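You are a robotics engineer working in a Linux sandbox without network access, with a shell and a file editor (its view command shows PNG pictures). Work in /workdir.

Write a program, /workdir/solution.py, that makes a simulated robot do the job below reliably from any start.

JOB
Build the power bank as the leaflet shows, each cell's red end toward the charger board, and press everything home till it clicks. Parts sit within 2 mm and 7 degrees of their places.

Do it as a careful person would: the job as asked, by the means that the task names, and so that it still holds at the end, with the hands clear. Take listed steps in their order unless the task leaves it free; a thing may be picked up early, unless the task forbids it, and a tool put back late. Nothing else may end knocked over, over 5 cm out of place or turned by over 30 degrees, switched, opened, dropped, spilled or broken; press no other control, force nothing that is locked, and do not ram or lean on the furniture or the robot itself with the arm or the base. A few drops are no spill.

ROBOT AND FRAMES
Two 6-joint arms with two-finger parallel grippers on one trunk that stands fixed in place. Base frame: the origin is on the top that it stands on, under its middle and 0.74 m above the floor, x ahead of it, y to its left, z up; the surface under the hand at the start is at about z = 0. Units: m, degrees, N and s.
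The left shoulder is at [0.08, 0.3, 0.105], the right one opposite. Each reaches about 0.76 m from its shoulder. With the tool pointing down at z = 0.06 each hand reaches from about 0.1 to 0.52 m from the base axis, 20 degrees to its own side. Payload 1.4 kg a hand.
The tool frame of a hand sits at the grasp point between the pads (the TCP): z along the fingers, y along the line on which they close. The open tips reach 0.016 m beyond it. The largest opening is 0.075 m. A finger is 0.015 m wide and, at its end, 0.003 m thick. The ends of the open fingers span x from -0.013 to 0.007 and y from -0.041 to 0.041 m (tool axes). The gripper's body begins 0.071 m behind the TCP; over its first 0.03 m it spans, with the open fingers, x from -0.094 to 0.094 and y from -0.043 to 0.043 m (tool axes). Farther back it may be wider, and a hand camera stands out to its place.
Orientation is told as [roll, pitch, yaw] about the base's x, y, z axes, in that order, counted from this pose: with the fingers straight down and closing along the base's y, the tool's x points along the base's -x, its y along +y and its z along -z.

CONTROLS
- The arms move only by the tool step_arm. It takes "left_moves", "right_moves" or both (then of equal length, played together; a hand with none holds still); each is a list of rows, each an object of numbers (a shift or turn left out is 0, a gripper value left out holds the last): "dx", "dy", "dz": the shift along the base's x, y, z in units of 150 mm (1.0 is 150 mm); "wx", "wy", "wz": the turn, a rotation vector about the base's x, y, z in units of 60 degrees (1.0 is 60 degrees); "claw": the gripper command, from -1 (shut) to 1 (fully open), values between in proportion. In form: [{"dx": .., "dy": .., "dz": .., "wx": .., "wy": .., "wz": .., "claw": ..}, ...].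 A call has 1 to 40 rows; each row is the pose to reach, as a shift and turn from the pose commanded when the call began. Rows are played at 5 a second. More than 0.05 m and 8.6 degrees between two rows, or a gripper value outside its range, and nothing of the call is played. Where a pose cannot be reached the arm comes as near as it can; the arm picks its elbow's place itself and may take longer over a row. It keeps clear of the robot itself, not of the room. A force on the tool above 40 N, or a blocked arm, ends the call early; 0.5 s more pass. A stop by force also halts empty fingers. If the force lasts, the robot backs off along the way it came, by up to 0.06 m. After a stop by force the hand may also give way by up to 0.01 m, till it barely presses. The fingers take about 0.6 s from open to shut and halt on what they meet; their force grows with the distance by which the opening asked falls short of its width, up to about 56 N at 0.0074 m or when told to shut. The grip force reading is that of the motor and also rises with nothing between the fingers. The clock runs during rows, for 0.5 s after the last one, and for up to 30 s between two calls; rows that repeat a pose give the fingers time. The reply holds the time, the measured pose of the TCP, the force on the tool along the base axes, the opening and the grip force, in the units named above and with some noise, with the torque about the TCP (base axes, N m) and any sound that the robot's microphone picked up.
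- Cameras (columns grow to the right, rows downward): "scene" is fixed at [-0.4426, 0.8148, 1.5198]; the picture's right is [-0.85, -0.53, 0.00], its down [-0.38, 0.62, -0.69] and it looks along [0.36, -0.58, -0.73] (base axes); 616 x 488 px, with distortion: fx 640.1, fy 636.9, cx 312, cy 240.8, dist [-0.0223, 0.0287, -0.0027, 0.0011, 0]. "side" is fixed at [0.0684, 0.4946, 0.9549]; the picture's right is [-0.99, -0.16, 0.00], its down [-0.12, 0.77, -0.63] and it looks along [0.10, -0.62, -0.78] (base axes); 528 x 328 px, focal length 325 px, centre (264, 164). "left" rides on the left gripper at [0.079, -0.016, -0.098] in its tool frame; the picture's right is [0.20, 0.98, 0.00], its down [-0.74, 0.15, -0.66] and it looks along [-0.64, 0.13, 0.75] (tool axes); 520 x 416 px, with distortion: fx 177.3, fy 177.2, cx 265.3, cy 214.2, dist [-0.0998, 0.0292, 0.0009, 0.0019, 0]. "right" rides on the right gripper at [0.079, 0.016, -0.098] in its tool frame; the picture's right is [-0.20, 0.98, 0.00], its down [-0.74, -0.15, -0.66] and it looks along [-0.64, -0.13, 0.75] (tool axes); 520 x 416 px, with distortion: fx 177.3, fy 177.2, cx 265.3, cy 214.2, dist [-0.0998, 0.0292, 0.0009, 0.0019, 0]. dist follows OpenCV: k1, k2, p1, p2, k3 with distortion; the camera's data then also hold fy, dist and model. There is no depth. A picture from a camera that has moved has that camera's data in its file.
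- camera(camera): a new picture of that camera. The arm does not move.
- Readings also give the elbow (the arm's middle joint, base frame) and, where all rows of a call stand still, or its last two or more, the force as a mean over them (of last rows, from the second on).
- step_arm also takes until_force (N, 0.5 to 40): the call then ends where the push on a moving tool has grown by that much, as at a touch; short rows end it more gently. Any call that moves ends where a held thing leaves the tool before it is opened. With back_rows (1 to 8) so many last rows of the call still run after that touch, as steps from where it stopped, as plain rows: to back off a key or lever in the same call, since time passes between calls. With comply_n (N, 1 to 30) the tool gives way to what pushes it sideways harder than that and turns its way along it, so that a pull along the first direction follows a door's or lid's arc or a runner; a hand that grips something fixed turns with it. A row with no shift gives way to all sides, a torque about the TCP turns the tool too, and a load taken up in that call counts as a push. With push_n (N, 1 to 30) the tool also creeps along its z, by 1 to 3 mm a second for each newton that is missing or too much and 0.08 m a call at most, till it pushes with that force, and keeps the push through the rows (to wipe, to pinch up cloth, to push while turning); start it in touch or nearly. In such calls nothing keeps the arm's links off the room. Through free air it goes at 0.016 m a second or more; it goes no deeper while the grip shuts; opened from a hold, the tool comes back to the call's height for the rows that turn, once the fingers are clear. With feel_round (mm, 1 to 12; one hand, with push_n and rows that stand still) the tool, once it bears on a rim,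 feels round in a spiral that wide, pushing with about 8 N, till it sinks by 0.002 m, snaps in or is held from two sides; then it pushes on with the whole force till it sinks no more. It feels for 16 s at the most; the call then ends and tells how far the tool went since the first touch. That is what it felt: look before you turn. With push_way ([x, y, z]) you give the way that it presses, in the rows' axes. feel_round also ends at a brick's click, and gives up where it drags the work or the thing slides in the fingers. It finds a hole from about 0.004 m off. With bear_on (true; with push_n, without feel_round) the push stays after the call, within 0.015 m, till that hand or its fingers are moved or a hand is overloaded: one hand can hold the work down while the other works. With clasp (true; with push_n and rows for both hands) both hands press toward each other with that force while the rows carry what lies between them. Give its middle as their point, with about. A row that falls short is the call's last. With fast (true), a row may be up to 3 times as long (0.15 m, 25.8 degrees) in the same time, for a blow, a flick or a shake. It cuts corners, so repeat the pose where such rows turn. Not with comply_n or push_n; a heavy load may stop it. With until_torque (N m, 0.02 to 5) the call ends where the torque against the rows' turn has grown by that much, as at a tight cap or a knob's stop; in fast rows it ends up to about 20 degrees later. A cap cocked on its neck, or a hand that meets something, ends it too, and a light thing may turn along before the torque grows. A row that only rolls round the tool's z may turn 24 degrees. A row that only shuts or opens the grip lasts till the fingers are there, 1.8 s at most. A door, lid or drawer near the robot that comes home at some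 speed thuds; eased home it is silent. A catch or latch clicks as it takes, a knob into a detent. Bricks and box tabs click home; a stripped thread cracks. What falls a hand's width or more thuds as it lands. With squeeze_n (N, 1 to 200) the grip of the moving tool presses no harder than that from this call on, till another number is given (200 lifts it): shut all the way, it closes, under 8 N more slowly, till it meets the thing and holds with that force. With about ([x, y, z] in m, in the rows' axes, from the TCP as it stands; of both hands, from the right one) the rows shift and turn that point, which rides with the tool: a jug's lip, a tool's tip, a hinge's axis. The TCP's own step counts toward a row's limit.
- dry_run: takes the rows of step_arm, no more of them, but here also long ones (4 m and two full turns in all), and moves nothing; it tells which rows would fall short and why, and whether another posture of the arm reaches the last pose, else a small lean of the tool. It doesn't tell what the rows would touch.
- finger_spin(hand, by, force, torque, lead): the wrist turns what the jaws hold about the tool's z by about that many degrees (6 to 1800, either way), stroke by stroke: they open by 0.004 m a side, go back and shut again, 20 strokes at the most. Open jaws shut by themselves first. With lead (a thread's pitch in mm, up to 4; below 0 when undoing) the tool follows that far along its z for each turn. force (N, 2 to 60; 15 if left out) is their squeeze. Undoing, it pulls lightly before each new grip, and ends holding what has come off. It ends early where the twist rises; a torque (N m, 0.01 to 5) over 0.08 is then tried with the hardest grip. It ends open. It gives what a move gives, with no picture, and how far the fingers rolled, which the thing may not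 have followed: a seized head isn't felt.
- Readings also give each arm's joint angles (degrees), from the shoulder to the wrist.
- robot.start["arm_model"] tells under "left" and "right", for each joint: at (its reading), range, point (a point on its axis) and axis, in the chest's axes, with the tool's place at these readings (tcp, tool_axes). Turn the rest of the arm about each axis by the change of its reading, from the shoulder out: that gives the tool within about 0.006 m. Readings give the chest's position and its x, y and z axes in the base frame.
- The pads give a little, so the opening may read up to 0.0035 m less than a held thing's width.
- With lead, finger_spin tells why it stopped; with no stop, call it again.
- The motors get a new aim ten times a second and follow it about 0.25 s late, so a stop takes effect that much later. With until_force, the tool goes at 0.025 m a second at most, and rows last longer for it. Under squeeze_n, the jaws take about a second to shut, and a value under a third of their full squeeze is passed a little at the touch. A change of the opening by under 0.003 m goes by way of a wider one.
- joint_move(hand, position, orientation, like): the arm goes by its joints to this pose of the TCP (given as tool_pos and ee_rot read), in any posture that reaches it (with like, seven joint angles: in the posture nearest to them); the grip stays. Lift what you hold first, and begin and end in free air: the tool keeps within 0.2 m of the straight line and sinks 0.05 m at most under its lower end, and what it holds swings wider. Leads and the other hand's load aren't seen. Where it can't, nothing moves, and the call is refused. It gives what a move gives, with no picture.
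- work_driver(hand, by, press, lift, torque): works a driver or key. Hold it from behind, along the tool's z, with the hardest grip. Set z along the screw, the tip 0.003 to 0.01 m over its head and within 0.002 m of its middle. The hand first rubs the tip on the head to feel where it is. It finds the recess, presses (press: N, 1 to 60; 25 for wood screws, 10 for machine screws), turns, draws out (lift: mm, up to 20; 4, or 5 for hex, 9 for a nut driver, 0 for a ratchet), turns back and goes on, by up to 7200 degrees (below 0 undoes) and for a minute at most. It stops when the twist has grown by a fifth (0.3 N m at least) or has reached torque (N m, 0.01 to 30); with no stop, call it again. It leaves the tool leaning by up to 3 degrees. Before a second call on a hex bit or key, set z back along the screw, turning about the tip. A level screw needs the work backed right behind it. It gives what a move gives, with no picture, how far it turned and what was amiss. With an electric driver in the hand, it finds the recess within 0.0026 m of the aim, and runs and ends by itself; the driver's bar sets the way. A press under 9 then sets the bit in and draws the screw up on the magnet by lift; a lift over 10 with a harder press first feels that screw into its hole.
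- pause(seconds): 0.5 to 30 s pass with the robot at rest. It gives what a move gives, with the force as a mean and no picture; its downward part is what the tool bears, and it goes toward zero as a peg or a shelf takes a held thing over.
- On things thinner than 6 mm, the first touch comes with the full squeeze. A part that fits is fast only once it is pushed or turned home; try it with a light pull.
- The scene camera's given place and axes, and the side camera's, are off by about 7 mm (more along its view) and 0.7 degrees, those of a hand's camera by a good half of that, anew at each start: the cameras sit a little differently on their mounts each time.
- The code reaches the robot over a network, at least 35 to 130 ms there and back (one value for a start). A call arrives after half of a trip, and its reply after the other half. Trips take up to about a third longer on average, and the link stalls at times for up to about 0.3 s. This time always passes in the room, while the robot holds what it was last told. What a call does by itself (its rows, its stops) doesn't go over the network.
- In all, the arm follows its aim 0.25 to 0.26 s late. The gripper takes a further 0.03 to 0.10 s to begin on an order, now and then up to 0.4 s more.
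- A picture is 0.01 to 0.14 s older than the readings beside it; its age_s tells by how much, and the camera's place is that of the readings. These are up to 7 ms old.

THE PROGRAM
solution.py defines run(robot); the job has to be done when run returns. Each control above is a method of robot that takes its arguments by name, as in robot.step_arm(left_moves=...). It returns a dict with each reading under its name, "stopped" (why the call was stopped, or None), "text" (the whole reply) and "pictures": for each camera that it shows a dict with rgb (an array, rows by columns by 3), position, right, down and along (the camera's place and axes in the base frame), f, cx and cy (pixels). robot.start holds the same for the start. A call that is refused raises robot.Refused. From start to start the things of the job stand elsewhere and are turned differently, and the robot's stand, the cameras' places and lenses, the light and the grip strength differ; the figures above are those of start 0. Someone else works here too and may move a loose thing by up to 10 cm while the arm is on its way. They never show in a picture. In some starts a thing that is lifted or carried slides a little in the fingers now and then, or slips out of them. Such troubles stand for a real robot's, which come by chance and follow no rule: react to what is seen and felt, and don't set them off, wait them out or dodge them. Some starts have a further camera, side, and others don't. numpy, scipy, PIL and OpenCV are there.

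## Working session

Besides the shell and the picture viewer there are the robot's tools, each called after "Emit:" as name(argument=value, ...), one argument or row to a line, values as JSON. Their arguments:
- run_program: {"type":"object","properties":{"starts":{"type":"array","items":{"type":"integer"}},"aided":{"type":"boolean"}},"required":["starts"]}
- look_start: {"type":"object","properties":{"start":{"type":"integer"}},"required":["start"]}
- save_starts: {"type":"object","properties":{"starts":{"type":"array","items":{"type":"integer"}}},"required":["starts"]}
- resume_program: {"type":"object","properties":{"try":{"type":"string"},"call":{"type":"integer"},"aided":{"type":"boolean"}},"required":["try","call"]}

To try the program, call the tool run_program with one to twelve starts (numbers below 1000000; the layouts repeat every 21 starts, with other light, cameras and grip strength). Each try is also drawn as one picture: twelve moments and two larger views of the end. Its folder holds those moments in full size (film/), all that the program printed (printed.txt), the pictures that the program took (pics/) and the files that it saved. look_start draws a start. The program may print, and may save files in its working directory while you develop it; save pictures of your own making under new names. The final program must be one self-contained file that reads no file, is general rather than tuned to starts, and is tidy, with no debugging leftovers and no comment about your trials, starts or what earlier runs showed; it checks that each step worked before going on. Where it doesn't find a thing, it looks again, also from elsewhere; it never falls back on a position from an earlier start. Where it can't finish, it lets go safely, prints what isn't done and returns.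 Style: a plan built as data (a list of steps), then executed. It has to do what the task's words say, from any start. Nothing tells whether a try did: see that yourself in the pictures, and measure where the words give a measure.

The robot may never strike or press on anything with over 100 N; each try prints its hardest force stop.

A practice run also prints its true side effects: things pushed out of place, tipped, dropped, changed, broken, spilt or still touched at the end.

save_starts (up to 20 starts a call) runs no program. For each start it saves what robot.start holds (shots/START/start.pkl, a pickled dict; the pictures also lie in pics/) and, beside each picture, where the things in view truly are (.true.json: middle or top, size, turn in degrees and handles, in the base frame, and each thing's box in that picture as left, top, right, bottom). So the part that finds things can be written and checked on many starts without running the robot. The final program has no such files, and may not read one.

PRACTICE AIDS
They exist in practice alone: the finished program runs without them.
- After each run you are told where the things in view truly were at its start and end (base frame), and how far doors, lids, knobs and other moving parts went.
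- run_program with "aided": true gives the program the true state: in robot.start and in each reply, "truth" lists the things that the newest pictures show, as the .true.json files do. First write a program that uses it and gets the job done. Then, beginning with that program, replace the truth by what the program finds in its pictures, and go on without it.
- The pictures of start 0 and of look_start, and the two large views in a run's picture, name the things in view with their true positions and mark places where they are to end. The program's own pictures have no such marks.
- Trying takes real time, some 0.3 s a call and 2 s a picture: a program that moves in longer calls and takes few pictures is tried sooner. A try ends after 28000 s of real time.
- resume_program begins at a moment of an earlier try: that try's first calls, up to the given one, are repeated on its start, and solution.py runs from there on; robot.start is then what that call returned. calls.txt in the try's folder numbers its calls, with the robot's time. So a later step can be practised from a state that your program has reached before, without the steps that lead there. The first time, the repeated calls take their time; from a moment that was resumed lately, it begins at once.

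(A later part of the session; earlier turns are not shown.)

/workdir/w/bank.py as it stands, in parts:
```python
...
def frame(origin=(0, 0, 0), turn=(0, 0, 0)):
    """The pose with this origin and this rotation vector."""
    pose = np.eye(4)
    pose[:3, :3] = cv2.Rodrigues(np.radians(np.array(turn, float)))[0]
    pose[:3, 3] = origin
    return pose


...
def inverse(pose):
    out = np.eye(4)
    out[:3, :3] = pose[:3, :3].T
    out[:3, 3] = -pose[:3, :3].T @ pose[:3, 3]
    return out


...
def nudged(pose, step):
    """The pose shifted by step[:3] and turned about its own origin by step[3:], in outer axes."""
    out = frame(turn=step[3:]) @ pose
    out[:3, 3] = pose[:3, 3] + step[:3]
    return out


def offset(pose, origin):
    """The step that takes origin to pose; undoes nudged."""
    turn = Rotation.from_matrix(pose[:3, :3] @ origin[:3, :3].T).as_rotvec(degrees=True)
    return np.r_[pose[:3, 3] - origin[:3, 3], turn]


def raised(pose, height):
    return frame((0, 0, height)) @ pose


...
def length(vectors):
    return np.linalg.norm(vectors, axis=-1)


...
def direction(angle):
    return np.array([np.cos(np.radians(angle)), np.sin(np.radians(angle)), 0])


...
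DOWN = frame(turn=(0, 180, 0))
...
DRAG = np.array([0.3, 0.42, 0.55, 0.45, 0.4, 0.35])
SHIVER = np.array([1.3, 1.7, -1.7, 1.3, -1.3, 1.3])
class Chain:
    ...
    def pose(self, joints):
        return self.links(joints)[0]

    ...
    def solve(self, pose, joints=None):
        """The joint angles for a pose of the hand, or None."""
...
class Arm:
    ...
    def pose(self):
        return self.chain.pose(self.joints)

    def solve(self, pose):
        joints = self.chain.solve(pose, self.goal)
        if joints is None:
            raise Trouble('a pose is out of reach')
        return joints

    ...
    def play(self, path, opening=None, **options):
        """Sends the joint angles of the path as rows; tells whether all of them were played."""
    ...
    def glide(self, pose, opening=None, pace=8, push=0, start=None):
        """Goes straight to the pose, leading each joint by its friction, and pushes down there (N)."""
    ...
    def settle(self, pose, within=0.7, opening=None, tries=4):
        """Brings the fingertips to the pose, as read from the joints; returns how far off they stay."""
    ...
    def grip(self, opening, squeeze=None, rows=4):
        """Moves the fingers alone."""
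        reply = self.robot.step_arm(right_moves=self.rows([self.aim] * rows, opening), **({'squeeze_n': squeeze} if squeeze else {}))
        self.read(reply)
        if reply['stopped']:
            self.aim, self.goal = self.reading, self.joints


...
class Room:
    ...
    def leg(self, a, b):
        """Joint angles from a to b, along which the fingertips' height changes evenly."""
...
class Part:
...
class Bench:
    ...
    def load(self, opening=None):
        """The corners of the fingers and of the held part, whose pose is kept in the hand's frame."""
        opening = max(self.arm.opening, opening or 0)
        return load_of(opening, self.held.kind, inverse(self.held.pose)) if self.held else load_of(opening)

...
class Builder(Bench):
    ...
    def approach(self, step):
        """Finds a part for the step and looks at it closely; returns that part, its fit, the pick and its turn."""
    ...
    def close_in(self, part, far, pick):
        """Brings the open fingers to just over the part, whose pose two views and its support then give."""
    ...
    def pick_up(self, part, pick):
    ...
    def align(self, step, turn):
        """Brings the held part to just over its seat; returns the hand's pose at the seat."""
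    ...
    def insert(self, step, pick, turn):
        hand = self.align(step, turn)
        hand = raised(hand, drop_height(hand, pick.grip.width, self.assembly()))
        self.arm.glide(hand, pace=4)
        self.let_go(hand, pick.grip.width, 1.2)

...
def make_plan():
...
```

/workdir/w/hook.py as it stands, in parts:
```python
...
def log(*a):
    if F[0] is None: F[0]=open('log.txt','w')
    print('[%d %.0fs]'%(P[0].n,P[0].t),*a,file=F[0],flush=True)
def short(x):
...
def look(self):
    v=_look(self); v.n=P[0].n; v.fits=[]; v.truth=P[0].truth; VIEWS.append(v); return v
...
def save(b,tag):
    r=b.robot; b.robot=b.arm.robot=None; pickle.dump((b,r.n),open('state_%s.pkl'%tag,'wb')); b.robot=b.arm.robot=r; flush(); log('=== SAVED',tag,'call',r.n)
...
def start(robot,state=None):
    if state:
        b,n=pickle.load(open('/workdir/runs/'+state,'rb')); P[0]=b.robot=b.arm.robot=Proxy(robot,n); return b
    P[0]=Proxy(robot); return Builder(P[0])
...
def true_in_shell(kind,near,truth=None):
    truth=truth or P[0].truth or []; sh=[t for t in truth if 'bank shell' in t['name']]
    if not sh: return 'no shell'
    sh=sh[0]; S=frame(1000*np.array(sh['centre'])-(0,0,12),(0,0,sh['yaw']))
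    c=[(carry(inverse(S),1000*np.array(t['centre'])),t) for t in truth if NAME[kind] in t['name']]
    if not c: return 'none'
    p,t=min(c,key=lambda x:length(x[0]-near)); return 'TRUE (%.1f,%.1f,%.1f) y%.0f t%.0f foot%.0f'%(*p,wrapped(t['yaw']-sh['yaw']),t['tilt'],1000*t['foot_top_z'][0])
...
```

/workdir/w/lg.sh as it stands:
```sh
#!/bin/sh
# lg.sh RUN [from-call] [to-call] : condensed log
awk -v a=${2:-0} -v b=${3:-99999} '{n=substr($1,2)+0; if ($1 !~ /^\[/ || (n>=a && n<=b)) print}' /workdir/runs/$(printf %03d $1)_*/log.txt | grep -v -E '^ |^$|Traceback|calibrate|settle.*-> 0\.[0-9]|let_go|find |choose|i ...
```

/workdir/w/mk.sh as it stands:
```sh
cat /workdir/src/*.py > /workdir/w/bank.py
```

```bash
cd /workdir; sh w/lg.sh 28 184 260
```

```text
184 inspect display -> [ 1.45 -0.72 1.76 0.31 -4.69 -0.61] v184 s0.92 EST (-72.8,2.2,19.3) y-1 t5 TRUE (-73.0,3.3,17.0) y-180 t0 foot10
184 === SAVED 3 call 184
187 sight_loose v187 Fit(P(335.7,-26.3,3.9 h-175.4 t1.4) s0.92 v0.69) 
190 sight_loose v190 Fit(P(334.2,-28.8,4.1 h-177.3 t1.4) s0.78 v1.00) 
190 locate Fit(P(334.6,-28.0,5.6 h-176.6 t0.4) s0.00 v0.00) 
190 approach red strip Pick(P(-0.0,-0.0,14.5 h90.0 t0.0) y90 w3 o15 c0.9) P(0.0,0.0,0.0 h-0.0 t0.0)) 
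197 close_in Fit(P(334.7,-27.5,5.5 h-176.7 t0.4) s0.60 v1.00)
198 glide P(334.5,-28.1,20.1 h-86.6 t0.4) pace=6 -> True err [-0.29 1.19 2.01] F [-0.2 0.6 1.5]
199 grip 4.30 15 -> None 5.2 at P(334.1,-27.4,20.6 h-86.6 t0.6)
200 grip 0 15 -> None 3.2 at P(334.1,-27.5,20.5 h-86.6 t0.6)
204 sight_held v204 s0.57 v0.45) held P(0.3,-0.9,14.4 h-89.7 t1.5) EST (-56.7,1.1,48.5) y0 t2 TRUE (-57.0,-0.0,48.0) y1 t2 foot39
210 sight_held v210 s0.55 v0.45) held P(0.2,-1.0,14.4 h-89.6 t1.8) EST (-55.9,0.2,36.1) y-0 t0 TRUE (-55.0,1.0,36.0) y0 t1 foot27
215 sight_held v215 s0.57 v0.45) held P(0.3,-1.1,14.4 h-89.5 t2.1) EST (-56.3,0.1,36.5) y-0 t0 TRUE (-56.0,-0.0,36.0) y1 t1 foot27
216 glide P(284.3,-149.1,18.4 h-178.6 t2.0) pace=4 -> True err [-0.4 -0.58 0.19] F [-0.2 -0.4 1.3]
217 grip 5.40 -> None 4.2 at P(283.7,-149.6,18.5 h-178.4 t2.1)
219 inspect red strip -> [ 1.04 -1.1 -0.98 1.88 -2.33 -0.27] v219 s0.63 EST (-55.3,-1.4,11.4) y-0 t3 TRUE (-56.0,-0.0,12.0) y0 t0 foot4
219 === SAVED 4a call 219
222 glide P(283.7,-151.4,26.0 h-178.6 t0.1) pace=4 -> True err [ 1. 0.39 0.88] F [-0.2 -0.3 0.5]
222 depth 3.0 z 3.9 F [-0.2 -0.3 0.5]
223 glide P(283.7,-151.4,23.5 h-178.6 t0.1) pace=4 -> True err [ 0.18 0.09 1.19] F [1. 0.3 0.6]
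223 depth 0.5 z 1.7 F [1. 0.3 0.6]
224 glide P(283.7,-151.4,21.0 h-178.6 t0.1) pace=4 -> True err [-0.21 -0.22 1.8] F [0.3 0.2 2.3]
224 depth -2.0 z -0.2 F [0.3 0.2 2.3]
225 glide P(283.7,-151.4,18.5 h-178.6 t0.1) pace=4 -> True err [-0.19 -0.13 4.09] F [0.1 0.6 4. ]
225 depth -4.5 z -0.4 F [0.1 0.6 4. ]
226 glide P(283.7,-151.4,16.0 h-178.6 t0.1) pace=4 -> True err [-0.01 -0.42 6.5] F [0.2 0.2 6. ]
226 depth -7.0 z -0.5 F [0.2 0.2 6. ]
227 glide P(283.7,-151.4,13.5 h-178.6 t0.1) pace=4 -> True err [ 0.09 -0.52 8.8] F [ 0.5 -0.7 8.5]
227 depth -9.5 z -0.7 F [ 0.5 -0.7 8.5]
228 glide P(283.7,-151.4,11.0 h-178.6 t0.1) pace=4 -> True err [ 0.09 -0.42 11.3] F [ 1.2 0. 10.1]
228 depth -12.0 z -0.7 F [ 1.2 0. 10.1]
229 glide P(283.7,-151.4,8.5 h-178.6 t0.1) pace=4 -> True err [ 0.19 -0.62 13.6] F [ 1.3 0.1 13.5]
229 depth -14.5 z -0.9 F [ 1.3 0.1 13.5]
230 glide P(283.7,-151.4,6.0 h-178.6 t0.1) pace=4 -> True err [-0.01 -0.43 15.9] F [ 1.5 -0.3 15.3]
230 depth -17.0 z -1.1 F [ 1.5 -0.3 15.3]
231 glide P(283.7,-151.4,3.5 h-178.6 t0.1) pace=4 -> True err [ 0.09 -0.92 18.31] F [ 1.9 0.3 16.1]
231 depth -19.5 z -1.2 F [ 1.9 0.3 16.1]
232 glide P(283.7,-151.4,1.0 h-178.6 t0.1) pace=4 -> True err [-0.2 -1. 20.3] F [ 1.6 -0.2 17. ]
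232 depth -22.0 z -1.7 F [ 1.6 -0.2 17. ]
233 glide P(283.7,-151.4,-1.5 h-178.6 t0.1) pace=4 -> True err [-0.48 -0.59 22.59] F [ 1.9 -0.5 18.4]
233 depth -24.5 z -1.9 F [ 1.9 -0.5 18.4]
234 glide P(283.7,-151.4,-4.0 h-178.6 t0.1) pace=4 -> True err [-0.56 -0.7 24.89] F [ 2.1 -0.6 20.8]
234 depth -27.0 z -2.1 F [ 2.1 -0.6 20.8]
235 glide P(283.7,-151.4,-6.5 h-178.6 t0.1) pace=4 -> True err [-0.75 -0.68 27.28] F [ 1.6 0.1 23. ]
235 depth -29.5 z -2.2 F [ 1.6 0.1 23. ]
236 glide P(283.7,-151.4,-9.0 h-178.6 t0.1) pace=4 -> True err [-0.75 -0.68 29.68] F [ 0.8 -0.2 24.3]
236 depth -32.0 z -2.3 F [ 0.8 -0.2 24.3]
237 glide P(283.7,-151.4,-11.5 h-178.6 t0.1) pace=4 -> True err [-0.78 -0.7 31.97] F [ 0.2 -1.9 25.3]
237 depth -34.5 z -2.5 F [ 0.2 -1.9 25.3]
238 glide P(283.7,-151.4,-14.0 h-178.6 t0.1) pace=4 -> True err [-1.3 -0.77 34.27] F [-0.1 -1.1 25.9]
238 depth -37.0 z -2.7 F [-0.1 -1.1 25.9]
239 glide P(283.7,-151.4,-16.5 h-178.6 t0.1) pace=4 -> True err [-2.1 -1.2 35.77] F [ 1.3 -2.1 28.3]
239 depth -39.5 z -3.7 F [ 1.3 -2.1 28.3]
240 glide P(283.7,-151.4,-19.0 h-178.6 t0.1) pace=4 -> True err [-2.52 -1.29 37.87] F [ 1.7 -1.9 29.2]
240 depth -42.0 z -4.1 F [ 1.7 -1.9 29.2]
241 glide P(283.7,-151.4,-21.5 h-178.6 t0.1) pace=4 -> True err [-2.83 -1.3 39.48] F [ 1.5 -1.7 29.9]
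241 depth -44.5 z -5.0 F [ 1.5 -1.7 29.9]
243 inspect red strip -> [ 0.98 -0.44 -0.22 1. -4.04 0.14] v243 s0.73 EST (-55.6,-0.6,12.2) y0 t4 TRUE (-56.0,-0.0,12.0) y0 t0 foot4
243 === SAVED 4 call 243
243 approach yellow strip TROUBLE the yellow strip cannot be reached
bank.Trouble: the yellow strip cannot be reached
```

```bash
cd /workdir; cat > solution.py <<'EOF'
import sys; sys.path.insert(0,'/workdir/w')
from hook import *
@guarded
def run(robot):
    b=start(robot,'028_start15/state_3.pkl'); a=b.arm; plan=make_plan(); step=plan[4]
    for p in b.loose: log(short(p),p.worth)
    ys=[p for p in b.loose if p.kind=='yellow strip'][0]
    b.loose=[p for p in b.loose if not (p.kind=='black strip' and length(p.middle-ys.middle)<30)]
    def tell():
        b.look(); log('     ',short(inverse(b.shell)@a.pose),a.force,true_in_shell('yellow strip',(14,0,12)),true_in_shell('cap',(-68,-11,20)),[t['centre'] for t in P[0].truth if 'shell' in t['name']])
    tell()
    part, far, pick, turn = b.approach(step)
    b.close_in(part, far, pick)
    b.pick_up(part, pick)
    hand=b.align(step,turn); save(b,'y0')
    a.glide(hand,pace=4); tell()
    for h in (-3,-6,-10,-15):
        a.glide(raised(hand,h),pace=4); tell()
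    for h in (-5,0,4,8,12):
        a.glide(raised(hand,h),pace=4); tell()
    a.glide(hand,pace=4); tell()
    a.grip(9); tell(); b.held=None
    a.glide(raised(hand,25)); tell()
    b.seated.append(Part(step.kind, frame(step.place)))
    save(b,'y1')
EOF
sh w/mk.sh
```

```text
(no output)
```

Emit:
resume_program(
  try="028_start15",
  call=184,
  aided=true,
)

```text
start 15: the program ran to its end; ended at 299 s after 57 calls; force stops 0; side effects: none; picture: runs/032_start15/film.png
truly, at the start (base frame, m): white bank shell middle [0.29, -0.206, 0.012], turned -89.0 degrees; red contact strip middle [0.339, -0.027, 0.014], turned 3.0 degrees; yellow contact strip middle [0.385, -0.025, 0.014], turned 3.0 degrees; black contact strip middle [0.431, -0.022, 0.014], turned 3.0 degrees; charger board middle [0.251, -0.007, 0.018], turned -87.0 degrees; level display middle [0.194, -0.151, 0.008], turned -171.0 degrees; blue button cap middle [0.473, -0.053, 0.008], turned 88.0 degrees; round green cell middle [0.17, -0.569, 0.009], turned 134.0 degrees; round green cell middle [0.155, -0.05, 0.009], turned 82.0 degrees; round green cell middle [0.311, -0.322, 0.009], turned -145.0 degrees; round green cell middle [0.192, -0.31, 0.009], turned -151.0 degrees; round green cell middle [0.491, -0.402, 0.009], turned 110.0 degrees; round green cell middle [0.489, -0.52, 0.009], turned -102.0 degrees; orange cell strap middle [0.271, -0.546, 0.013], turned -110.0 degrees; orange cell strap middle [0.366, -0.579, 0.013], turned -110.0 degrees; blue bank lid middle [0.415, -0.217, 0.019], turned -112.0 degrees
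truly, at the end (base frame, m): white bank shell middle [0.29, -0.205, 0.012], turned -89.0 degrees; red contact strip middle [0.338, -0.027, 0.014], turned 3.0 degrees; yellow contact strip middle [0.29, -0.219, 0.012], turned -89.0 degrees; black contact strip middle [0.43, -0.022, 0.014], turned 3.0 degrees; charger board middle [0.289, -0.132, 0.013], turned -90.0 degrees; level display middle [0.292, -0.132, 0.017], turned 90.0 degrees; blue button cap middle [0.278, -0.137, 0.022], turned 122.0 degrees; round green cell middle [0.17, -0.569, 0.009], turned 134.0 degrees; round green cell middle [0.155, -0.05, 0.009], turned 82.0 degrees; round green cell middle [0.311, -0.322, 0.009], turned -145.0 degrees; round green cell middle [0.192, -0.31, 0.009], turned -151.0 degrees; round green cell middle [0.491, -0.402, 0.009], turned 110.0 degrees; round green cell middle [0.489, -0.52, 0.009], turned -102.0 degrees; orange cell strap middle [0.271, -0.546, 0.013], turned -110.0 degrees; orange cell strap middle [0.366, -0.579, 0.013], turned -110.0 degrees; blue bank lid middle [0.415, -0.217, 0.019], turned -112.0 degrees
calls 241 sim 299 real 66 cpu 3
```

```bash
cd /workdir; W=230 sh w/lg.sh 32
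```

```text
184 cell@P(149.9,-47.8,7.8 h81.8 t0.8) 0.5494620294226801
184 cell@P(305.8,-323.4,8.5 h-145.2 t0.3) 0.5674739423709044
184 cell@P(187.3,-311.0,8.2 h-150.6 t2.1) 0.7762825416772019
184 cell@P(484.9,-518.9,13.9 h-100.6 t1.1) 0.5056358810274889
184 strap@P(363.0,-584.7,10.7 h-106.9 t1.8) 0.43018344881033027
184 red strip@P(337.3,-24.3,2.8 h-175.5 t1.4) 0.8002314498441688
184 cell@P(168.5,-576.4,8.5 h134.1 t0.5) 0.34641003783454505
184 strap@P(265.4,-551.3,8.8 h-109.2 t1.9) 0.44541106372082395
184 yellow strip@P(381.6,-25.6,4.9 h-177.0 t0.1) 0.6354924700850316
184 black strip@P(428.7,-19.7,5.0 h-175.7 t1.1) 0.4435627810603317
184 cell@P(485.1,-399.3,13.8 h110.5 t0.3) 0.5284681197871242
184 strap@P(360.9,-583.3,11.9 h-109.1 t1.0) 0.6049151244117021
184 lid@P(410.4,-216.7,18.3 h-111.3 t0.1) 0.9504529061578509
185 P(-73.3,3.7,47.4 h-90.1 t0.1) [-0.4 -1.1 -1.3] TRUE (-179.3,98.1,14.0) y92 t0 foot5 TRUE (-68.2,-10.8,22.0) y-150 t0 foot14 [[0.29, -0.206, 0.012]]
188 sight_loose v188 Fit(P(382.0,-23.5,3.7 h-176.8 t0.1) s0.93 v0.67) 
191 sight_loose v191 Fit(P(380.8,-22.4,4.7 h-176.4 t0.1) s0.88 v1.00) 
191 locate Fit(P(380.3,-23.6,5.8 h-176.5 t0.0) s0.00 v0.00) 
191 approach yellow strip Pick(P(-0.0,-0.0,14.5 h90.0 t0.0) y90 w3 o15 c1.1) P(0.0,0.0,0.0 h-0.0 t0.0)) 
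197 close_in Fit(P(380.4,-24.3,5.6 h-176.8 t0.0) s0.62 v1.00)
198 glide P(380.3,-23.6,20.3 h-86.5 t0.0) pace=6 -> True err [-0.17 -0.04 0.43] F [1.2 1.1 0.8]
199 grip 4.30 15 -> None 5.0 at P(380.3,-23.9,20.6 h-86.6 t0.2)
200 grip 0 15 -> None 3.0 at P(380.3,-23.9,20.6 h-86.6 t0.2)
204 sight_held v204 s0.59 v0.45) held P(0.0,-0.0,14.9 h-90.2 t0.4) EST (14.1,1.4,48.9) y1 t1 TRUE (13.0,-0.2,49.0) y1 t1 foot40
210 sight_held v210 s0.57 v0.45) held P(0.1,-0.1,14.9 h-90.1 t0.5) EST (14.4,0.7,36.5) y-0 t0 TRUE (14.0,0.8,36.0) y-1 t0 foot28
215 sight_held v215 s0.55 v0.45) held P(0.2,-0.1,14.9 h-90.1 t0.6) EST (14.1,-0.8,36.8) y0 t0 TRUE (13.0,-1.2,37.0) y0 t0 foot28
215 === SAVED y0 call 215
216 glide P(285.2,-219.8,19.4 h-179.5 t0.6) pace=4 -> True err [ 0.67 0.11 0.55] F [-1.3 0.1 0.3]
217 P(13.7,0.7,19.4 h-90.0 t0.7) [-1.3 0.1 0.3] TRUE (14.0,-0.2,13.0) y0 t0 foot5 TRUE (-68.2,-10.8,22.0) y-150 t0 foot14 [[0.29, -0.205, 0.012]]
218 glide P(285.2,-219.8,16.4 h-179.5 t0.6) pace=4 -> True err [ 0.67 -0.28 2.35] F [0.3 0.6 4.3]
219 P(14.1,0.7,18.2 h-90.1 t0.7) [0.3 0.6 4.3] TRUE (14.0,-0.2,12.0) y0 t0 foot3 TRUE (-68.2,-10.8,22.0) y-150 t0 foot14 [[0.29, -0.205, 0.012]]
220 glide P(285.2,-219.8,13.4 h-179.5 t0.6) pace=4 -> True err [ 0.58 0.21 5.15] F [0.3 0.2 5.8]
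221 P(13.6,0.6,18.0 h-90.0 t0.7) [0.3 0.2 5.8] TRUE (14.0,-0.2,12.0) y0 t0 foot3 TRUE (-68.2,-10.8,22.0) y-150 t0 foot14 [[0.29, -0.205, 0.012]]
222 glide P(285.2,-219.8,9.4 h-179.5 t0.6) pace=4 -> True err [ 0.58 0.11 8.95] F [1.2 0.2 9.4]
223 P(13.7,0.6,17.8 h-90.0 t0.7) [1.2 0.2 9.4] TRUE (14.0,-0.2,12.0) y0 t0 foot3 TRUE (-68.2,-10.8,22.0) y-150 t0 foot14 [[0.29, -0.205, 0.012]]
224 glide P(285.2,-219.8,4.4 h-179.5 t0.6) pace=4 -> True err [ 0.68 -0.19 13.56] F [ 1.1 0.2 13. ]
225 P(14.0,0.7,17.4 h-90.1 t0.7) [ 1.1 0.2 13. ] TRUE (14.0,-0.2,12.0) y0 t0 foot3 TRUE (-68.2,-10.8,22.0) y-150 t0 foot14 [[0.29, -0.205, 0.012]]
226 glide P(285.2,-219.8,14.4 h-179.5 t0.6) pace=4 -> True err [ 0.68 0.03 4.64] F [0.2 0.9 0.3]
227 P(13.8,0.7,18.5 h-90.1 t0.7) [0.2 0.9 0.3] TRUE (14.0,-0.2,12.0) y0 t0 foot4 TRUE (-68.2,-10.8,22.0) y-150 t0 foot14 [[0.29, -0.205, 0.012]]
228 glide P(285.2,-219.8,19.4 h-179.5 t0.6) pace=4 -> True err [ 0.66 -0.48 0.45] F [-0.3 -0.9 -1.2]
229 P(14.3,0.7,19.3 h-90.2 t0.7) [-0.3 -0.9 -1.2] TRUE (14.0,-0.2,13.0) y0 t0 foot4 TRUE (-68.2,-10.8,22.0) y-150 t0 foot14 [[0.29, -0.205, 0.012]]
230 glide P(285.2,-219.8,23.4 h-179.5 t0.6) pace=4 -> True err [ 0.1 -0.19 -0.16] F [-1.3 -0.9 -0.9]
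231 P(14.0,0.1,22.7 h-90.1 t0.5) [-1.3 -0.9 -0.9] TRUE (14.0,-0.2,16.0) y0 t0 foot7 TRUE (-68.2,-10.8,22.0) y-150 t0 foot14 [[0.29, -0.205, 0.012]]
232 glide P(285.2,-219.8,27.4 h-179.5 t0.6) pace=4 -> True err [-0.21 -0.54 -0.09] F [-0.4 -0.2 -1.2]
233 P(14.4,-0.2,26.7 h-90.1 t0.5) [-0.4 -0.2 -1.2] TRUE (14.0,0.0,20.0) y1 t0 foot12 TRUE (-68.0,-12.0,22.0) y-149 t0 foot14 [[0.29, -0.205, 0.012]]
234 glide P(285.2,-219.8,31.4 h-179.5 t0.6) pace=4 -> True err [ 0.05 -0.52 0.1] F [ 0. -0.3 -1.6]
235 P(14.3,0.1,30.9 h-90.1 t0.4) [ 0. -0.3 -1.6] TRUE (14.0,0.0,24.0) y1 t0 foot16 TRUE (-68.0,-12.0,22.0) y-149 t0 foot14 [[0.29, -0.205, 0.012]]
236 glide P(285.2,-219.8,19.4 h-179.5 t0.6) pace=4 -> True err [ 0.22 0.12 0.83] F [-0.6 0.5 1.2]
237 P(13.7,0.3,19.6 h-90.0 t1.0) [-0.6 0.5 1.2] TRUE (14.0,-0.2,13.0) y0 t0 foot5 TRUE (-68.2,-10.8,22.0) y-149 t0 foot14 [[0.29, -0.205, 0.012]]
238 grip 9 -> None 9.6 at P(285.2,-220.6,17.6 h-179.6 t0.6)
239 P(14.6,-0.0,17.1 h-90.2 t0.7) [-0.31 -0.18 0.55] TRUE (14.0,-0.2,12.0) y0 t0 foot4 TRUE (-68.2,-10.8,22.0) y-149 t0 foot14 [[0.29, -0.205, 0.012]]
241 P(14.5,-0.8,43.3 h-90.1 t0.4) [ 0.9 0.1 -1.8] TRUE (14.0,-0.2,12.0) y0 t0 foot4 TRUE (-68.2,-10.8,22.0) y-149 t0 foot14 [[0.29, -0.205, 0.012]]
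241 === SAVED y1 call 241
```

```bash
cd /workdir; cat > w/t22.py <<'EOF'
import sys,glob,pickle; sys.path.insert(0,'/workdir/w')
from hook import *
for run in sys.argv[1:]:
    d=glob.glob('/workdir/runs/%03d_*'%int(run))[0]
    for f in sorted(glob.glob(d+'/v*.pkl'),key=lambda f:int(f.split('/v')[-1][:-4])):
        v=pickle.load(open(f,'rb'))
        if v.truth: print(run,v.n,true_in_shell('cap',(-68,-11,20),v.truth),'|',true_in_shell('display',(-73,3,17),v.truth),'|',true_in_shell('board',(-73,3,17),v.truth))
EOF
python w/t22.py 28 | grep -v 'no shell'; grep -n '!!' runs/028_start15/log.txt; sh w/lg.sh 28 125 184 | grep -v sight_
```

```text
28 112 TRUE (-149.8,185.6,8.0) y177 t0 foot0 | TRUE (-56.7,-95.0,8.0) y-82 t0 foot0 | TRUE (-74.0,0.3,13.0) y-1 t0 foot8
28 115 TRUE (-149.8,185.6,8.0) y177 t0 foot0 | TRUE (-56.7,-95.0,8.0) y-82 t0 foot0 | TRUE (-74.0,0.3,13.0) y-1 t0 foot8
28 120 TRUE (-149.8,185.6,8.0) y177 t0 foot0 | TRUE (-56.7,-95.0,8.0) y-82 t0 foot0 | TRUE (-74.0,0.3,13.0) y-1 t0 foot8
28 126 TRUE (-66.1,-7.8,49.0) y-150 t0 foot41 | TRUE (-56.7,-95.0,8.0) y-82 t0 foot0 | TRUE (-74.0,0.3,13.0) y-1 t0 foot8
28 132 TRUE (-69.2,-11.8,30.0) y-149 t1 foot22 | TRUE (-56.7,-95.0,8.0) y-82 t0 foot0 | TRUE (-74.0,0.3,13.0) y-1 t0 foot8
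28 135 TRUE (-68.2,-10.8,29.0) y-149 t1 foot22 | TRUE (-56.7,-95.0,8.0) y-82 t0 foot0 | TRUE (-74.0,0.3,13.0) y-1 t0 foot8
28 139 TRUE (-68.2,-10.8,22.0) y-148 t0 foot14 | TRUE (-56.7,-95.0,8.0) y-82 t0 foot0 | TRUE (-74.0,0.3,13.0) y-1 t0 foot8
28 149 TRUE (-68.2,-10.8,20.0) y-148 t0 foot13 | TRUE (-56.7,-95.0,8.0) y-82 t0 foot0 | TRUE (-74.0,0.3,13.0) y0 t0 foot8
28 152 TRUE (-68.2,-10.8,20.0) y-148 t0 foot13 | TRUE (-56.7,-95.0,8.0) y-82 t0 foot0 | TRUE (-74.0,0.3,13.0) y0 t0 foot8
28 155 TRUE (-68.2,-10.8,20.0) y-148 t0 foot13 | TRUE (-56.7,-95.0,8.0) y-82 t0 foot0 | TRUE (-74.0,0.3,13.0) y0 t0 foot8
28 160 TRUE (-68.2,-10.8,20.0) y-148 t0 foot13 | TRUE (-56.7,-95.0,8.0) y-82 t0 foot0 | TRUE (-74.0,0.3,13.0) y0 t0 foot8
28 162 TRUE (-68.2,-10.8,20.0) y-148 t0 foot13 | TRUE (-56.7,-95.0,8.0) y-82 t0 foot0 | TRUE (-74.0,0.3,13.0) y0 t0 foot8
28 168 TRUE (-68.2,-10.8,20.0) y-148 t0 foot13 | TRUE (-75.0,1.3,49.0) y-179 t0 foot42 | TRUE (-74.0,0.3,13.0) y0 t0 foot8
28 171 TRUE (-67.2,-11.8,20.0) y-148 t0 foot13 | TRUE (-71.9,4.3,35.0) y179 t0 foot27 | TRUE (-73.0,0.3,13.0) y0 t0 foot8
28 173 TRUE (-67.2,-11.8,20.0) y-148 t0 foot13 | TRUE (-73.0,3.3,35.0) y-180 t1 foot27 | TRUE (-73.0,0.3,13.0) y0 t0 foot8
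28 177 TRUE (-67.2,-11.8,20.0) y-148 t0 foot13 | TRUE (-73.0,3.3,19.0) y-180 t0 foot11 | TRUE (-73.0,0.3,13.0) y0 t0 foot8
28 184 TRUE (-67.2,-11.8,20.0) y-148 t0 foot13 | TRUE (-73.0,3.3,17.0) y-180 t0 foot10 | TRUE (-73.0,0.3,13.0) y0 t0 foot8
28 187 TRUE (-67.2,-11.8,20.0) y-148 t0 foot13 | TRUE (-73.0,3.3,17.0) y-180 t0 foot10 | TRUE (-73.0,0.3,13.0) y0 t0 foot8
28 190 TRUE (-67.2,-11.8,20.0) y-148 t0 foot13 | TRUE (-73.0,3.3,17.0) y-180 t0 foot10 | TRUE (-73.0,0.3,13.0) y0 t0 foot8
28 197 TRUE (-67.2,-11.8,20.0) y-148 t0 foot13 | TRUE (-73.0,3.3,17.0) y-180 t0 foot10 | TRUE (-73.0,0.3,13.0) y0 t0 foot8
28 204 TRUE (-67.2,-11.8,20.0) y-148 t0 foot13 | TRUE (-73.0,3.3,17.0) y-180 t0 foot10 | TRUE (-73.0,0.3,13.0) y0 t0 foot8
28 210 TRUE (-67.2,-11.8,20.0) y-148 t0 foot13 | TRUE (-73.0,3.3,17.0) y-180 t0 foot10 | TRUE (-73.0,0.3,13.0) y0 t0 foot8
28 215 TRUE (-67.2,-11.8,20.0) y-148 t0 foot13 | TRUE (-73.0,3.3,17.0) y-180 t0 foot10 | TRUE (-73.0,0.3,13.0) y0 t0 foot8
28 219 TRUE (-68.4,-11.6,20.0) y-148 t0 foot13 | TRUE (-73.9,3.6,17.0) y-180 t0 foot10 | TRUE (-74.0,0.6,13.0) y-1 t0 foot8
28 243 TRUE (-67.4,-11.7,20.0) y-148 t0 foot13 | TRUE (-72.9,3.5,17.0) y-180 t0 foot10 | TRUE (-73.0,0.5,13.0) y-1 t0 foot8
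44:[147 182s]    !! None ['heard: snap']
89:[182 230s]    !! None ['heard: snap']
136 glide P(274.7,-137.3,20.1 h-149.3 t11.8) pace=4 -> True err [ 0.47 0.01 1.08] F [-0.3 -0.3 1. ]
137 grip 10.40 -> None 11.0 at P(274.7,-137.6,20.4 h-149.3 t11.8)
139 inspect button cap -> [-0.24 0.43 0.36 -0.66 0.67 -0.52] v139 s0.97 EST (-68.5,-10.8,20.6) y-1 t1 TRUE (-68.2,-10.8,22.0) y-148 t0 foot14
139 === SAVED 2a call 139
142 glide P(273.2,-138.1,33.3 h-179.3 t0.2) pace=4 -> True err [ 0.06 -0.53 0.72] F [-0.1 -0.2 0.5]
142 depth 3.0 z 3.7 F [-0.1 -0.2 0.5]
143 glide P(273.2,-138.1,30.8 h-179.3 t0.2) pace=4 -> True err [-0.63 -0.74 1.02] F [ 0.5 -0.8 0.5]
143 depth 0.5 z 1.5 F [ 0.5 -0.8 0.5]
144 glide P(273.2,-138.1,28.3 h-179.3 t0.2) pace=4 -> True err [-0.52 -0.45 3.02] F [ 0. -0.8 3.1]
144 depth -2.0 z 1.0 F [ 0. -0.8 3.1]
145 glide P(273.2,-138.1,25.8 h-179.3 t0.2) pace=4 -> True err [-0.32 -0.75 5.03] F [-0.1 0.3 5.2]
145 depth -4.5 z 0.5 F [-0.1 0.3 5.2]
146 glide P(273.2,-138.1,23.3 h-179.3 t0.2) pace=4 -> True err [-0.43 -0.72 7.32] F [0.1 0.3 6.7]
146 depth -7.0 z 0.3 F [0.1 0.3 6.7]
147 !! None ['heard: snap']
147 glide P(273.2,-138.1,20.8 h-179.3 t0.2) pace=4 -> True err [-0.52 -0.31 9.12] F [0.1 0.7 7.5]
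147 depth -9.5 z -0.4 F [0.1 0.7 7.5]
149 inspect button cap -> [-0.07 -0.2 -0.43 -2.68 1.04 -1.03] v149 s1.00 EST (-68.2,-11.1,19.8) y-1 t3 TRUE (-68.2,-10.8,20.0) y-148 t0 foot13
149 === SAVED 2 call 149
155 locate Fit(P(189.6,-151.3,0.4 h-171.2 t0.4) s0.00 v0.00) 
155 approach display Pick(P(-0.0,-0.0,9.0 h90.0 t0.0) y90 w14 o26 c0.8) P(0.0,0.0,0.0 h-0.0 t0.0)) 
162 close_in Fit(P(189.4,-151.3,0.5 h-171.4 t0.4) s0.99 v1.00)
163 glide P(189.3,-151.3,9.5 h-81.4 t0.4) pace=6 -> True err [-0.98 0.08 -0.16] F [-0.2 -0.2 0.9]
164 grip 0 15 -> None 13.5 at P(188.3,-152.6,8.1 h-81.6 t0.3)
174 glide P(285.6,-132.2,19.5 h-179.1 t0.7) pace=4 -> True err [ 0.83 -1.13 1.67] F [-0.6 0.3 1.1]
175 grip 16.40 -> None 16.4 at P(286.2,-133.8,20.6 h-179.0 t0.6)
177 inspect display -> [ 0.78 -0.5 2.24 -0.29 -0.76 -0.46] v177 s0.81 EST (-72.9,2.5,19.8) y-0 t1 TRUE (-73.0,3.3,19.0) y-180 t0 foot11
177 === SAVED 3a call 177
180 glide P(287.3,-132.9,31.0 h-179.3 t0.0) pace=4 -> True err [ 0.31 0.7 1.25] F [0.6 0.2 0.1]
180 depth 3.0 z 4.3 F [0.6 0.2 0.1]
181 glide P(287.3,-132.9,28.5 h-179.3 t0.0) pace=4 -> True err [-0.41 -0.12 0.67] F [ 0.2 -0.3 0.7]
181 depth 0.5 z 1.2 F [ 0.2 -0.3 0.7]
182 !! None ['heard: snap']
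182 glide P(287.3,-132.9,26.0 h-179.3 t0.0) pace=4 -> True err [ 1.13 0.48 1.38] F [ 0.5 -0.3 2.4]
182 depth -2.0 z -0.6 F [ 0.5 -0.3 2.4]
184 inspect display -> [ 1.45 -0.72 1.76 0.31 -4.69 -0.61] v184 s0.92 EST (-72.8,2.2,19.3) y-1 t5 TRUE (-73.0,3.3,17.0) y-180 t0 foot10
184 === SAVED 3 call 184
bank.Trouble: the yellow strip cannot be reached
```

View /workdir/runs/032_start15/film.png

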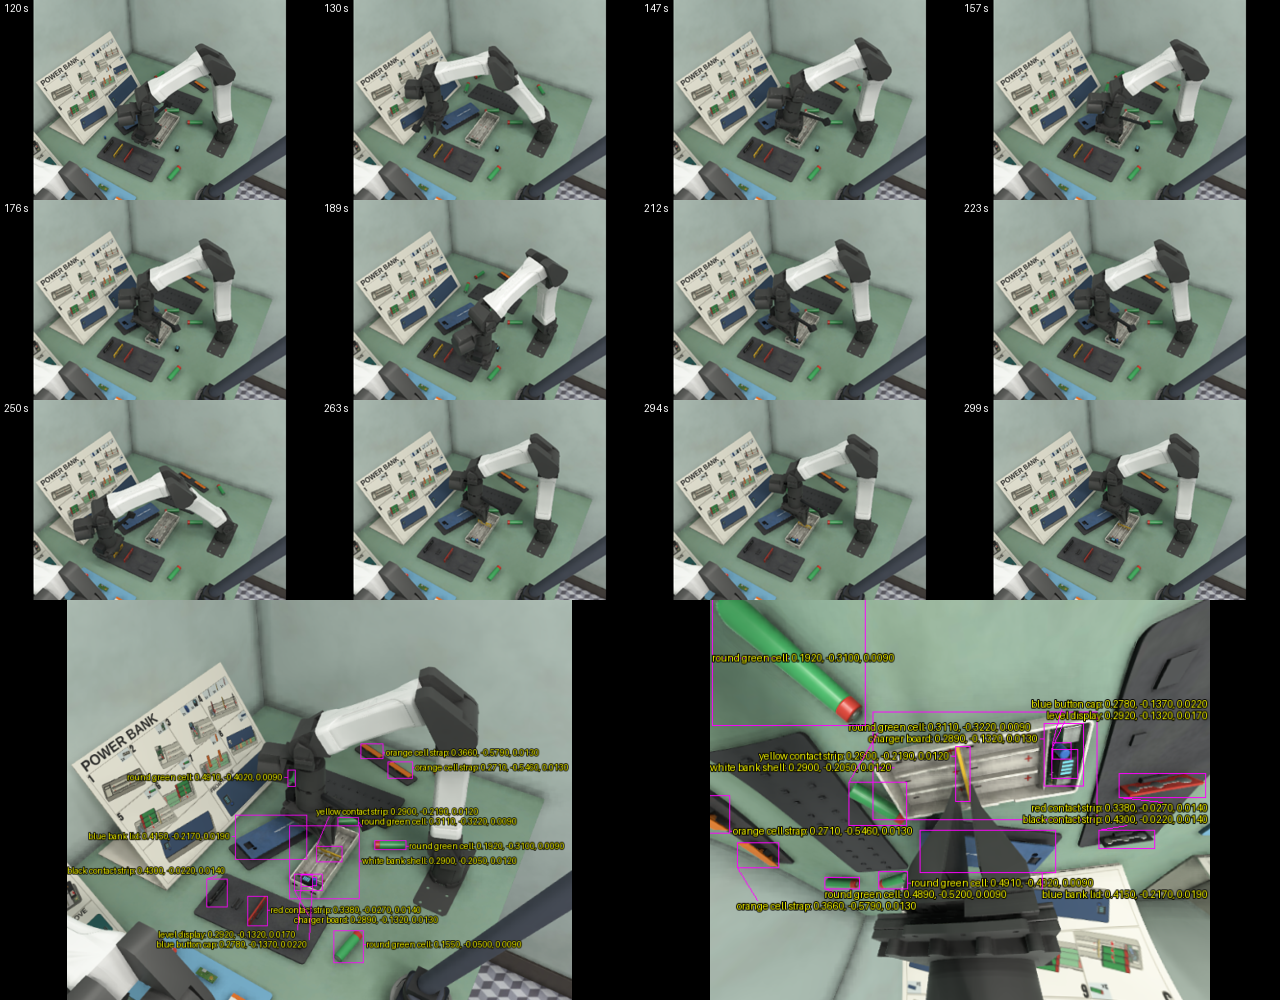

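```bash
cd /workdir; ls runs/032_start15 runs/032_start15/film; ls w/*.png; tail -5 runs/032_start15/calls.txt | cut -c1-300; python - <<'EOF'
import pickle,sys
sys.path.insert(0,'/workdir/w')
from hook import *
v=pickle.load(open('/workdir/runs/032_start15/v241.pkl','rb'))
for t in v.truth:
    if 'strip' in t['name'] or 'shell' in t['name'] or 'cap' in t['name']: print(t)
EOF
```

```text
runs/032_start15:
calls.txt
film
film.png
log.txt
pics
printed.txt
solution.py
state_y0.pkl
state_y1.pkl
v185.pkl
v188.pkl
v191.pkl
v197.pkl
v204.pkl
v210.pkl
v215.pkl
v217.pkl
v219.pkl
v221.pkl
v223.pkl
v225.pkl
v227.pkl
v229.pkl
v231.pkl
v233.pkl
v235.pkl
v237.pkl
v239.pkl
v241.pkl

runs/032_start15/film:
00_120s.png
01_130s.png
02_147s.png
03_157s.png
04_176s.png
05_189s.png
06_212s.png
07_223s.png
08_250s.png
09_263s.png
10_294s.png
11_299s.png
w/a.png
w/b.png
w/sc0.png
w/sc1.png
w/sc2.png
w/sc3.png
237 295.0 s camera
238 297.5 s step_arm
239 297.6 s camera
240 299.1 s step_arm
241 299.2 s camera
{'name': 'white bank shell', 'centre': [0.29, -0.205, 0.012], 'size': [0.178, 0.068, 0.024], 'yaw': -89.0, 'tilt': 0, 'foot_top_z': [0.0, 0.024]}
{'name': 'red contact strip', 'centre': [0.338, -0.027, 0.014], 'size': [0.004, 0.062, 0.017], 'yaw': 3.0, 'tilt': 0, 'foot_top_z': [0.005, 0.022]}
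{'name': 'yellow contact strip', 'centre': [0.29, -0.219, 0.012], 'size': [0.004, 0.062, 0.017], 'yaw': -89.0, 'tilt': 0, 'foot_top_z': [0.004, 0.021]}
{'name': 'black contact strip', 'centre': [0.43, -0.022, 0.014], 'size': [0.004, 0.062, 0.017], 'yaw': 3.0, 'tilt': 0, 'foot_top_z': [0.005, 0.022]}
{'name': 'blue button cap', 'centre': [0.278, -0.137, 0.022], 'size': [0.008, 0.008, 0.015], 'yaw': 122.0, 'tilt': 0, 'foot_top_z': [0.014, 0.029]}
```

```bash
cd /workdir; for r in 029 030 031; do echo == $r; grep -v '^ ' runs/${r}_start15/log.txt | grep -v -E 'glide|settle' | cut -c1-200 | head -24; done; ls runs/003_start1/pics | head -30
```

```text
== 029
[246 324s]    !! None ['heard: pop']
[247 326s] grip 4.30 15  -> None 4.6 at P(284.4,-148.9,22.0 h-178.2 t0.4)
[248 327s] grip 0 15  -> None 0.0 at P(284.5,-148.8,21.8 h-178.2 t0.5)
[250 328s] [ 1.3  0.  -2.1] TRUE (-52.0,-0.2,16.0) y0 t76 foot12 [[0.29, -0.205, 0.012]]
[252 329s] [ 0.2  0.4 -1.2] TRUE (-52.0,-0.2,16.0) y0 t76 foot12 [[0.29, -0.205, 0.012]]
[254 331s] [-0.1  0.5 -1.7] TRUE (-52.0,-0.2,16.0) y0 t76 foot12 [[0.29, -0.205, 0.012]]
[256 334s] grip 6  -> None 6.1 at P(282.8,-150.3,21.7 h-178.2 t0.2)
== 030
[244 0s]       P(-54.5,0.9,42.7 h-90.0 t1.1) [ 0.  -1.1  0. ] TRUE (-56.1,-1.0,36.0) y0 t2 foot27 TRUE (-74.4,-11.4,20.0) y-33 t169 foot11 [[0.29, -0.205, 0.012]]
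[247 323s]       P(-56.1,16.7,35.8 h-89.8 t0.1) [-0.6 -0.2 -0.3] TRUE (-59.0,0.1,18.0) y0 t47 foot11 TRUE (-74.4,-11.4,20.0) y-33 t169 foot11 [[0.29, -0.205, 0.012]]
[249 324s]       P(-56.5,17.2,30.4 h-89.8 t0.3) [-0.1  0.3  0.1] TRUE (-59.0,0.1,18.0) y0 t47 foot11 TRUE (-74.4,-11.4,20.0) y-33 t169 foot11 [[0.29, -0.205, 0.012]]
[251 325s]       P(-56.1,16.5,26.5 h-89.8 t0.1) [0.4 0.4 2.2] TRUE (-59.1,-0.9,18.0) y0 t48 foot11 TRUE (-74.4,-11.4,20.0) y-33 t169 foot11 [[0.29, -0.205, 0.012]]
[253 326s]       P(-56.1,16.5,26.1 h-89.8 t0.1) [ 0.1 -0.1  4.3] TRUE (-59.1,-0.9,18.0) y0 t49 foot11 TRUE (-74.4,-11.4,20.0) y-33 t169 foot11 [[0.29, -0.205, 0.012]]
[255 327s]       P(-55.9,16.2,25.6 h-89.8 t0.1) [ 1.2 -1.   5.3] TRUE (-59.1,-0.9,18.0) y0 t49 foot11 TRUE (-74.4,-11.4,20.0) y-33 t169 foot11 [[0.29, -0.205, 0.012]]
[256 328s] grip 4.30 15  -> None 4.4 at P(298.4,-150.2,20.7 h-178.2 t0.3)
[257 328s]       P(-55.4,15.3,20.6 h-89.8 t0.1) [-0.05 -0.22  1.94] TRUE (-59.1,0.1,18.0) y0 t45 foot11 TRUE (-74.6,-10.1,20.0) y-34 t169 foot11 [[0.29, -0.201, 0.012]]
[258 330s] grip 0 15  -> None 0.0 at P(297.7,-150.5,19.2 h-178.2 t0.5)
[259 330s]       P(-55.2,14.7,19.1 h-89.8 t0.4) [-0.53 -0.52  0.67] TRUE (-59.1,0.1,18.0) y0 t45 foot11 TRUE (-74.6,-10.1,20.0) y-34 t169 foot11 [[0.29, -0.201, 0.012]]
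[261 331s]       P(-55.5,16.3,23.3 h-89.9 t0.2) [ 0.2 -0.6 -0.8] TRUE (-59.1,0.1,18.0) y0 t45 foot11 TRUE (-74.6,-10.1,20.0) y-34 t169 foot11 [[0.29, -0.201, 0.012]]
[263 332s]       P(-55.2,16.0,28.2 h-89.9 t0.3) [ 0.7  0.3 -2. ] TRUE (-59.1,0.1,18.0) y0 t45 foot11 TRUE (-74.6,-10.1,20.0) y-34 t169 foot11 [[0.29, -0.201, 0.012]]
[265 333s]       P(-55.5,16.9,33.8 h-89.9 t0.2) [-0.4  0.1 -0.7] TRUE (-59.1,0.1,18.0) y0 t45 foot11 TRUE (-74.6,-10.1,20.0) y-34 t169 foot11 [[0.29, -0.201, 0.012]]
== 031
[220 0s]       P(-56.5,0.6,35.9 h-89.9 t2.0) [ 0.1  0.  -0.8] TRUE (-56.0,-0.0,19.0) y0 t2 foot21 TRUE (-66.4,-11.7,30.0) y-147 t7 foot32 [[0.291, -0.205, 0.022]]
[223 295s]       P(-55.6,16.5,35.8 h-90.1 t0.0) [-0.2 -0.7 -0.5] TRUE (-56.0,-0.0,12.0) y0 t0 foot4 TRUE (-68.4,-11.6,22.0) y-148 t0 foot14 [[0.291, -0.203, 0.012]]
[225 297s]       P(-55.9,16.1,24.3 h-90.0 t0.1) [0.1 0.3 0. ] TRUE (-56.0,-0.0,12.0) y0 t0 foot4 TRUE (-68.4,-11.6,22.0) y-148 t0 foot14 [[0.291, -0.203, 0.012]]
[227 298s]       P(-56.4,16.7,22.5 h-90.0 t0.2) [0.6 0.9 3.9] TRUE (-56.0,-0.0,12.0) y0 t1 foot3 TRUE (-68.4,-11.6,22.0) y-148 t0 foot14 [[0.291, -0.203, 0.012]]
[228 300s] grip 4.30 15  -> None 3.5 at P(300.0,-149.9,22.9 h-178.6 t0.3)
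[229 300s]       P(-57.1,16.4,22.7 h-90.0 t0.3) [1.21 0.42 4.17] TRUE (-56.0,-0.0,12.0) y0 t2 foot3 TRUE (-68.4,-11.6,22.0) y-148 t0 foot14 [[0.291, -0.203, 0.012]]
[230 301s] grip 0 15  -> None 0.1 at P(300.2,-149.0,22.7 h-178.6 t0.5)
[231 301s]       P(-58.0,16.6,22.6 h-90.0 t0.6) [1.41 0.58 4.5 ] TRUE (-57.0,-0.0,12.0) y0 t1 foot3 TRUE (-68.4,-11.6,22.0) y-148 t0 foot14 [[0.291, -0.206, 0.012]]
[233 302s]       P(-56.6,15.1,24.9 h-90.0 t0.5) [-0.9 -0.8 -0.7] TRUE (-57.1,-1.0,12.0) y0 t0 foot4 TRUE (-68.4,-11.6,22.0) y-148 t0 foot14 [[0.291, -0.206, 0.012]]
[235 303s]       P(-57.1,15.5,28.5 h-90.0 t0.5) [-0.5  0.2 -0.7] TRUE (-57.1,-1.0,12.0) y0 t0 foot4 TRUE (-68.4,-11.6,22.0) y-148 t0 foot14 [[0.291, -0.206, 0.012]]
[237 304s]       P(-56.9,15.5,33.9 h-90.0 t0.6) [ 0.6 -0.1 -1.1] TRUE (-57.1,-1.0,12.0) y0 t0 foot4 TRUE (-68.4,-11.6,22.0) y-148 t0 foot14 [[0.291, -0.206, 0.012]]
000_left.json
000_left.png
000_right.json
000_right.png
000_scene.json
000_scene.png
000_side.json
000_side.png
```

```bash
cd /workdir
cat > solution.py <<'EOF'
import sys; sys.path.insert(0,'/workdir/w')
from hook import *
@guarded
def run(robot):
    b=start(robot); a=b.arm; rng=np.random.default_rng(1); out=[]
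    def path_to(pose,pace):
        s=a.chain.pose(a.goal); step=offset(pose,s); count=int(length(step[:3])/pace)+1
        path=[a.solve(nudged(s,step*k/count)) for k in range(count+1)]
        return path,[q+DRAG*np.clip((q-p)/(0.1/count),-1,1) for p,q in zip(path,path[1:])]
    for r,bearing,yaw in ((150,20,0),(230,30,90),(300,10,-90),(380,25,0),(440,40,60),(480,45,-80)):
        T=frame(a.chain.foot+r*direction(bearing)+(0,0,55),(0,0,bearing+yaw))@DOWN
        a.play(b.room.leg(a.goal,a.chain.solve(raised(T,22))),20)
        for m in 'ABCDEF':
            a.glide(raised(T,22),20); a.settle(raised(T,22),.5,tries=2); e0=offset(a.pose,raised(T,22))
            path,led=path_to(T,4); g=path[-1]
            if m=='A': rows=led+led[-1:]
            if m=='B': rows=led+led[-1:]+[g]
            if m=='C': rows=led+led[-1:]*4+[g]
            if m=='D': rows=led+[g+SHIVER*s*(-1)**k for k,s in enumerate(np.linspace(.6,0,8))]
            if m=='E': rows=[q+SHIVER*.7*(-1)**k for k,q in enumerate(path[1:])]; n=len(rows); rows+=[g+SHIVER*s*(-1)**(k+n) for k,s in enumerate(np.linspace(.7,0,8))]
            if m=='F': rows=led[:-1]+[g+(led[-1]-g)*1.5]*2+[g]
            a.play(rows); a.goal=g; e1=offset(a.pose,T); a.grip(10,15); e2=offset(a.pose,T)
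            R=frame(turn=(0,0,-bearing))[:3,:3]
            log('RES',r,m,R@e0[:3],R@e1[:3],R@e2[:3],e2[3:])
EOF
```

```text
(no output)
```

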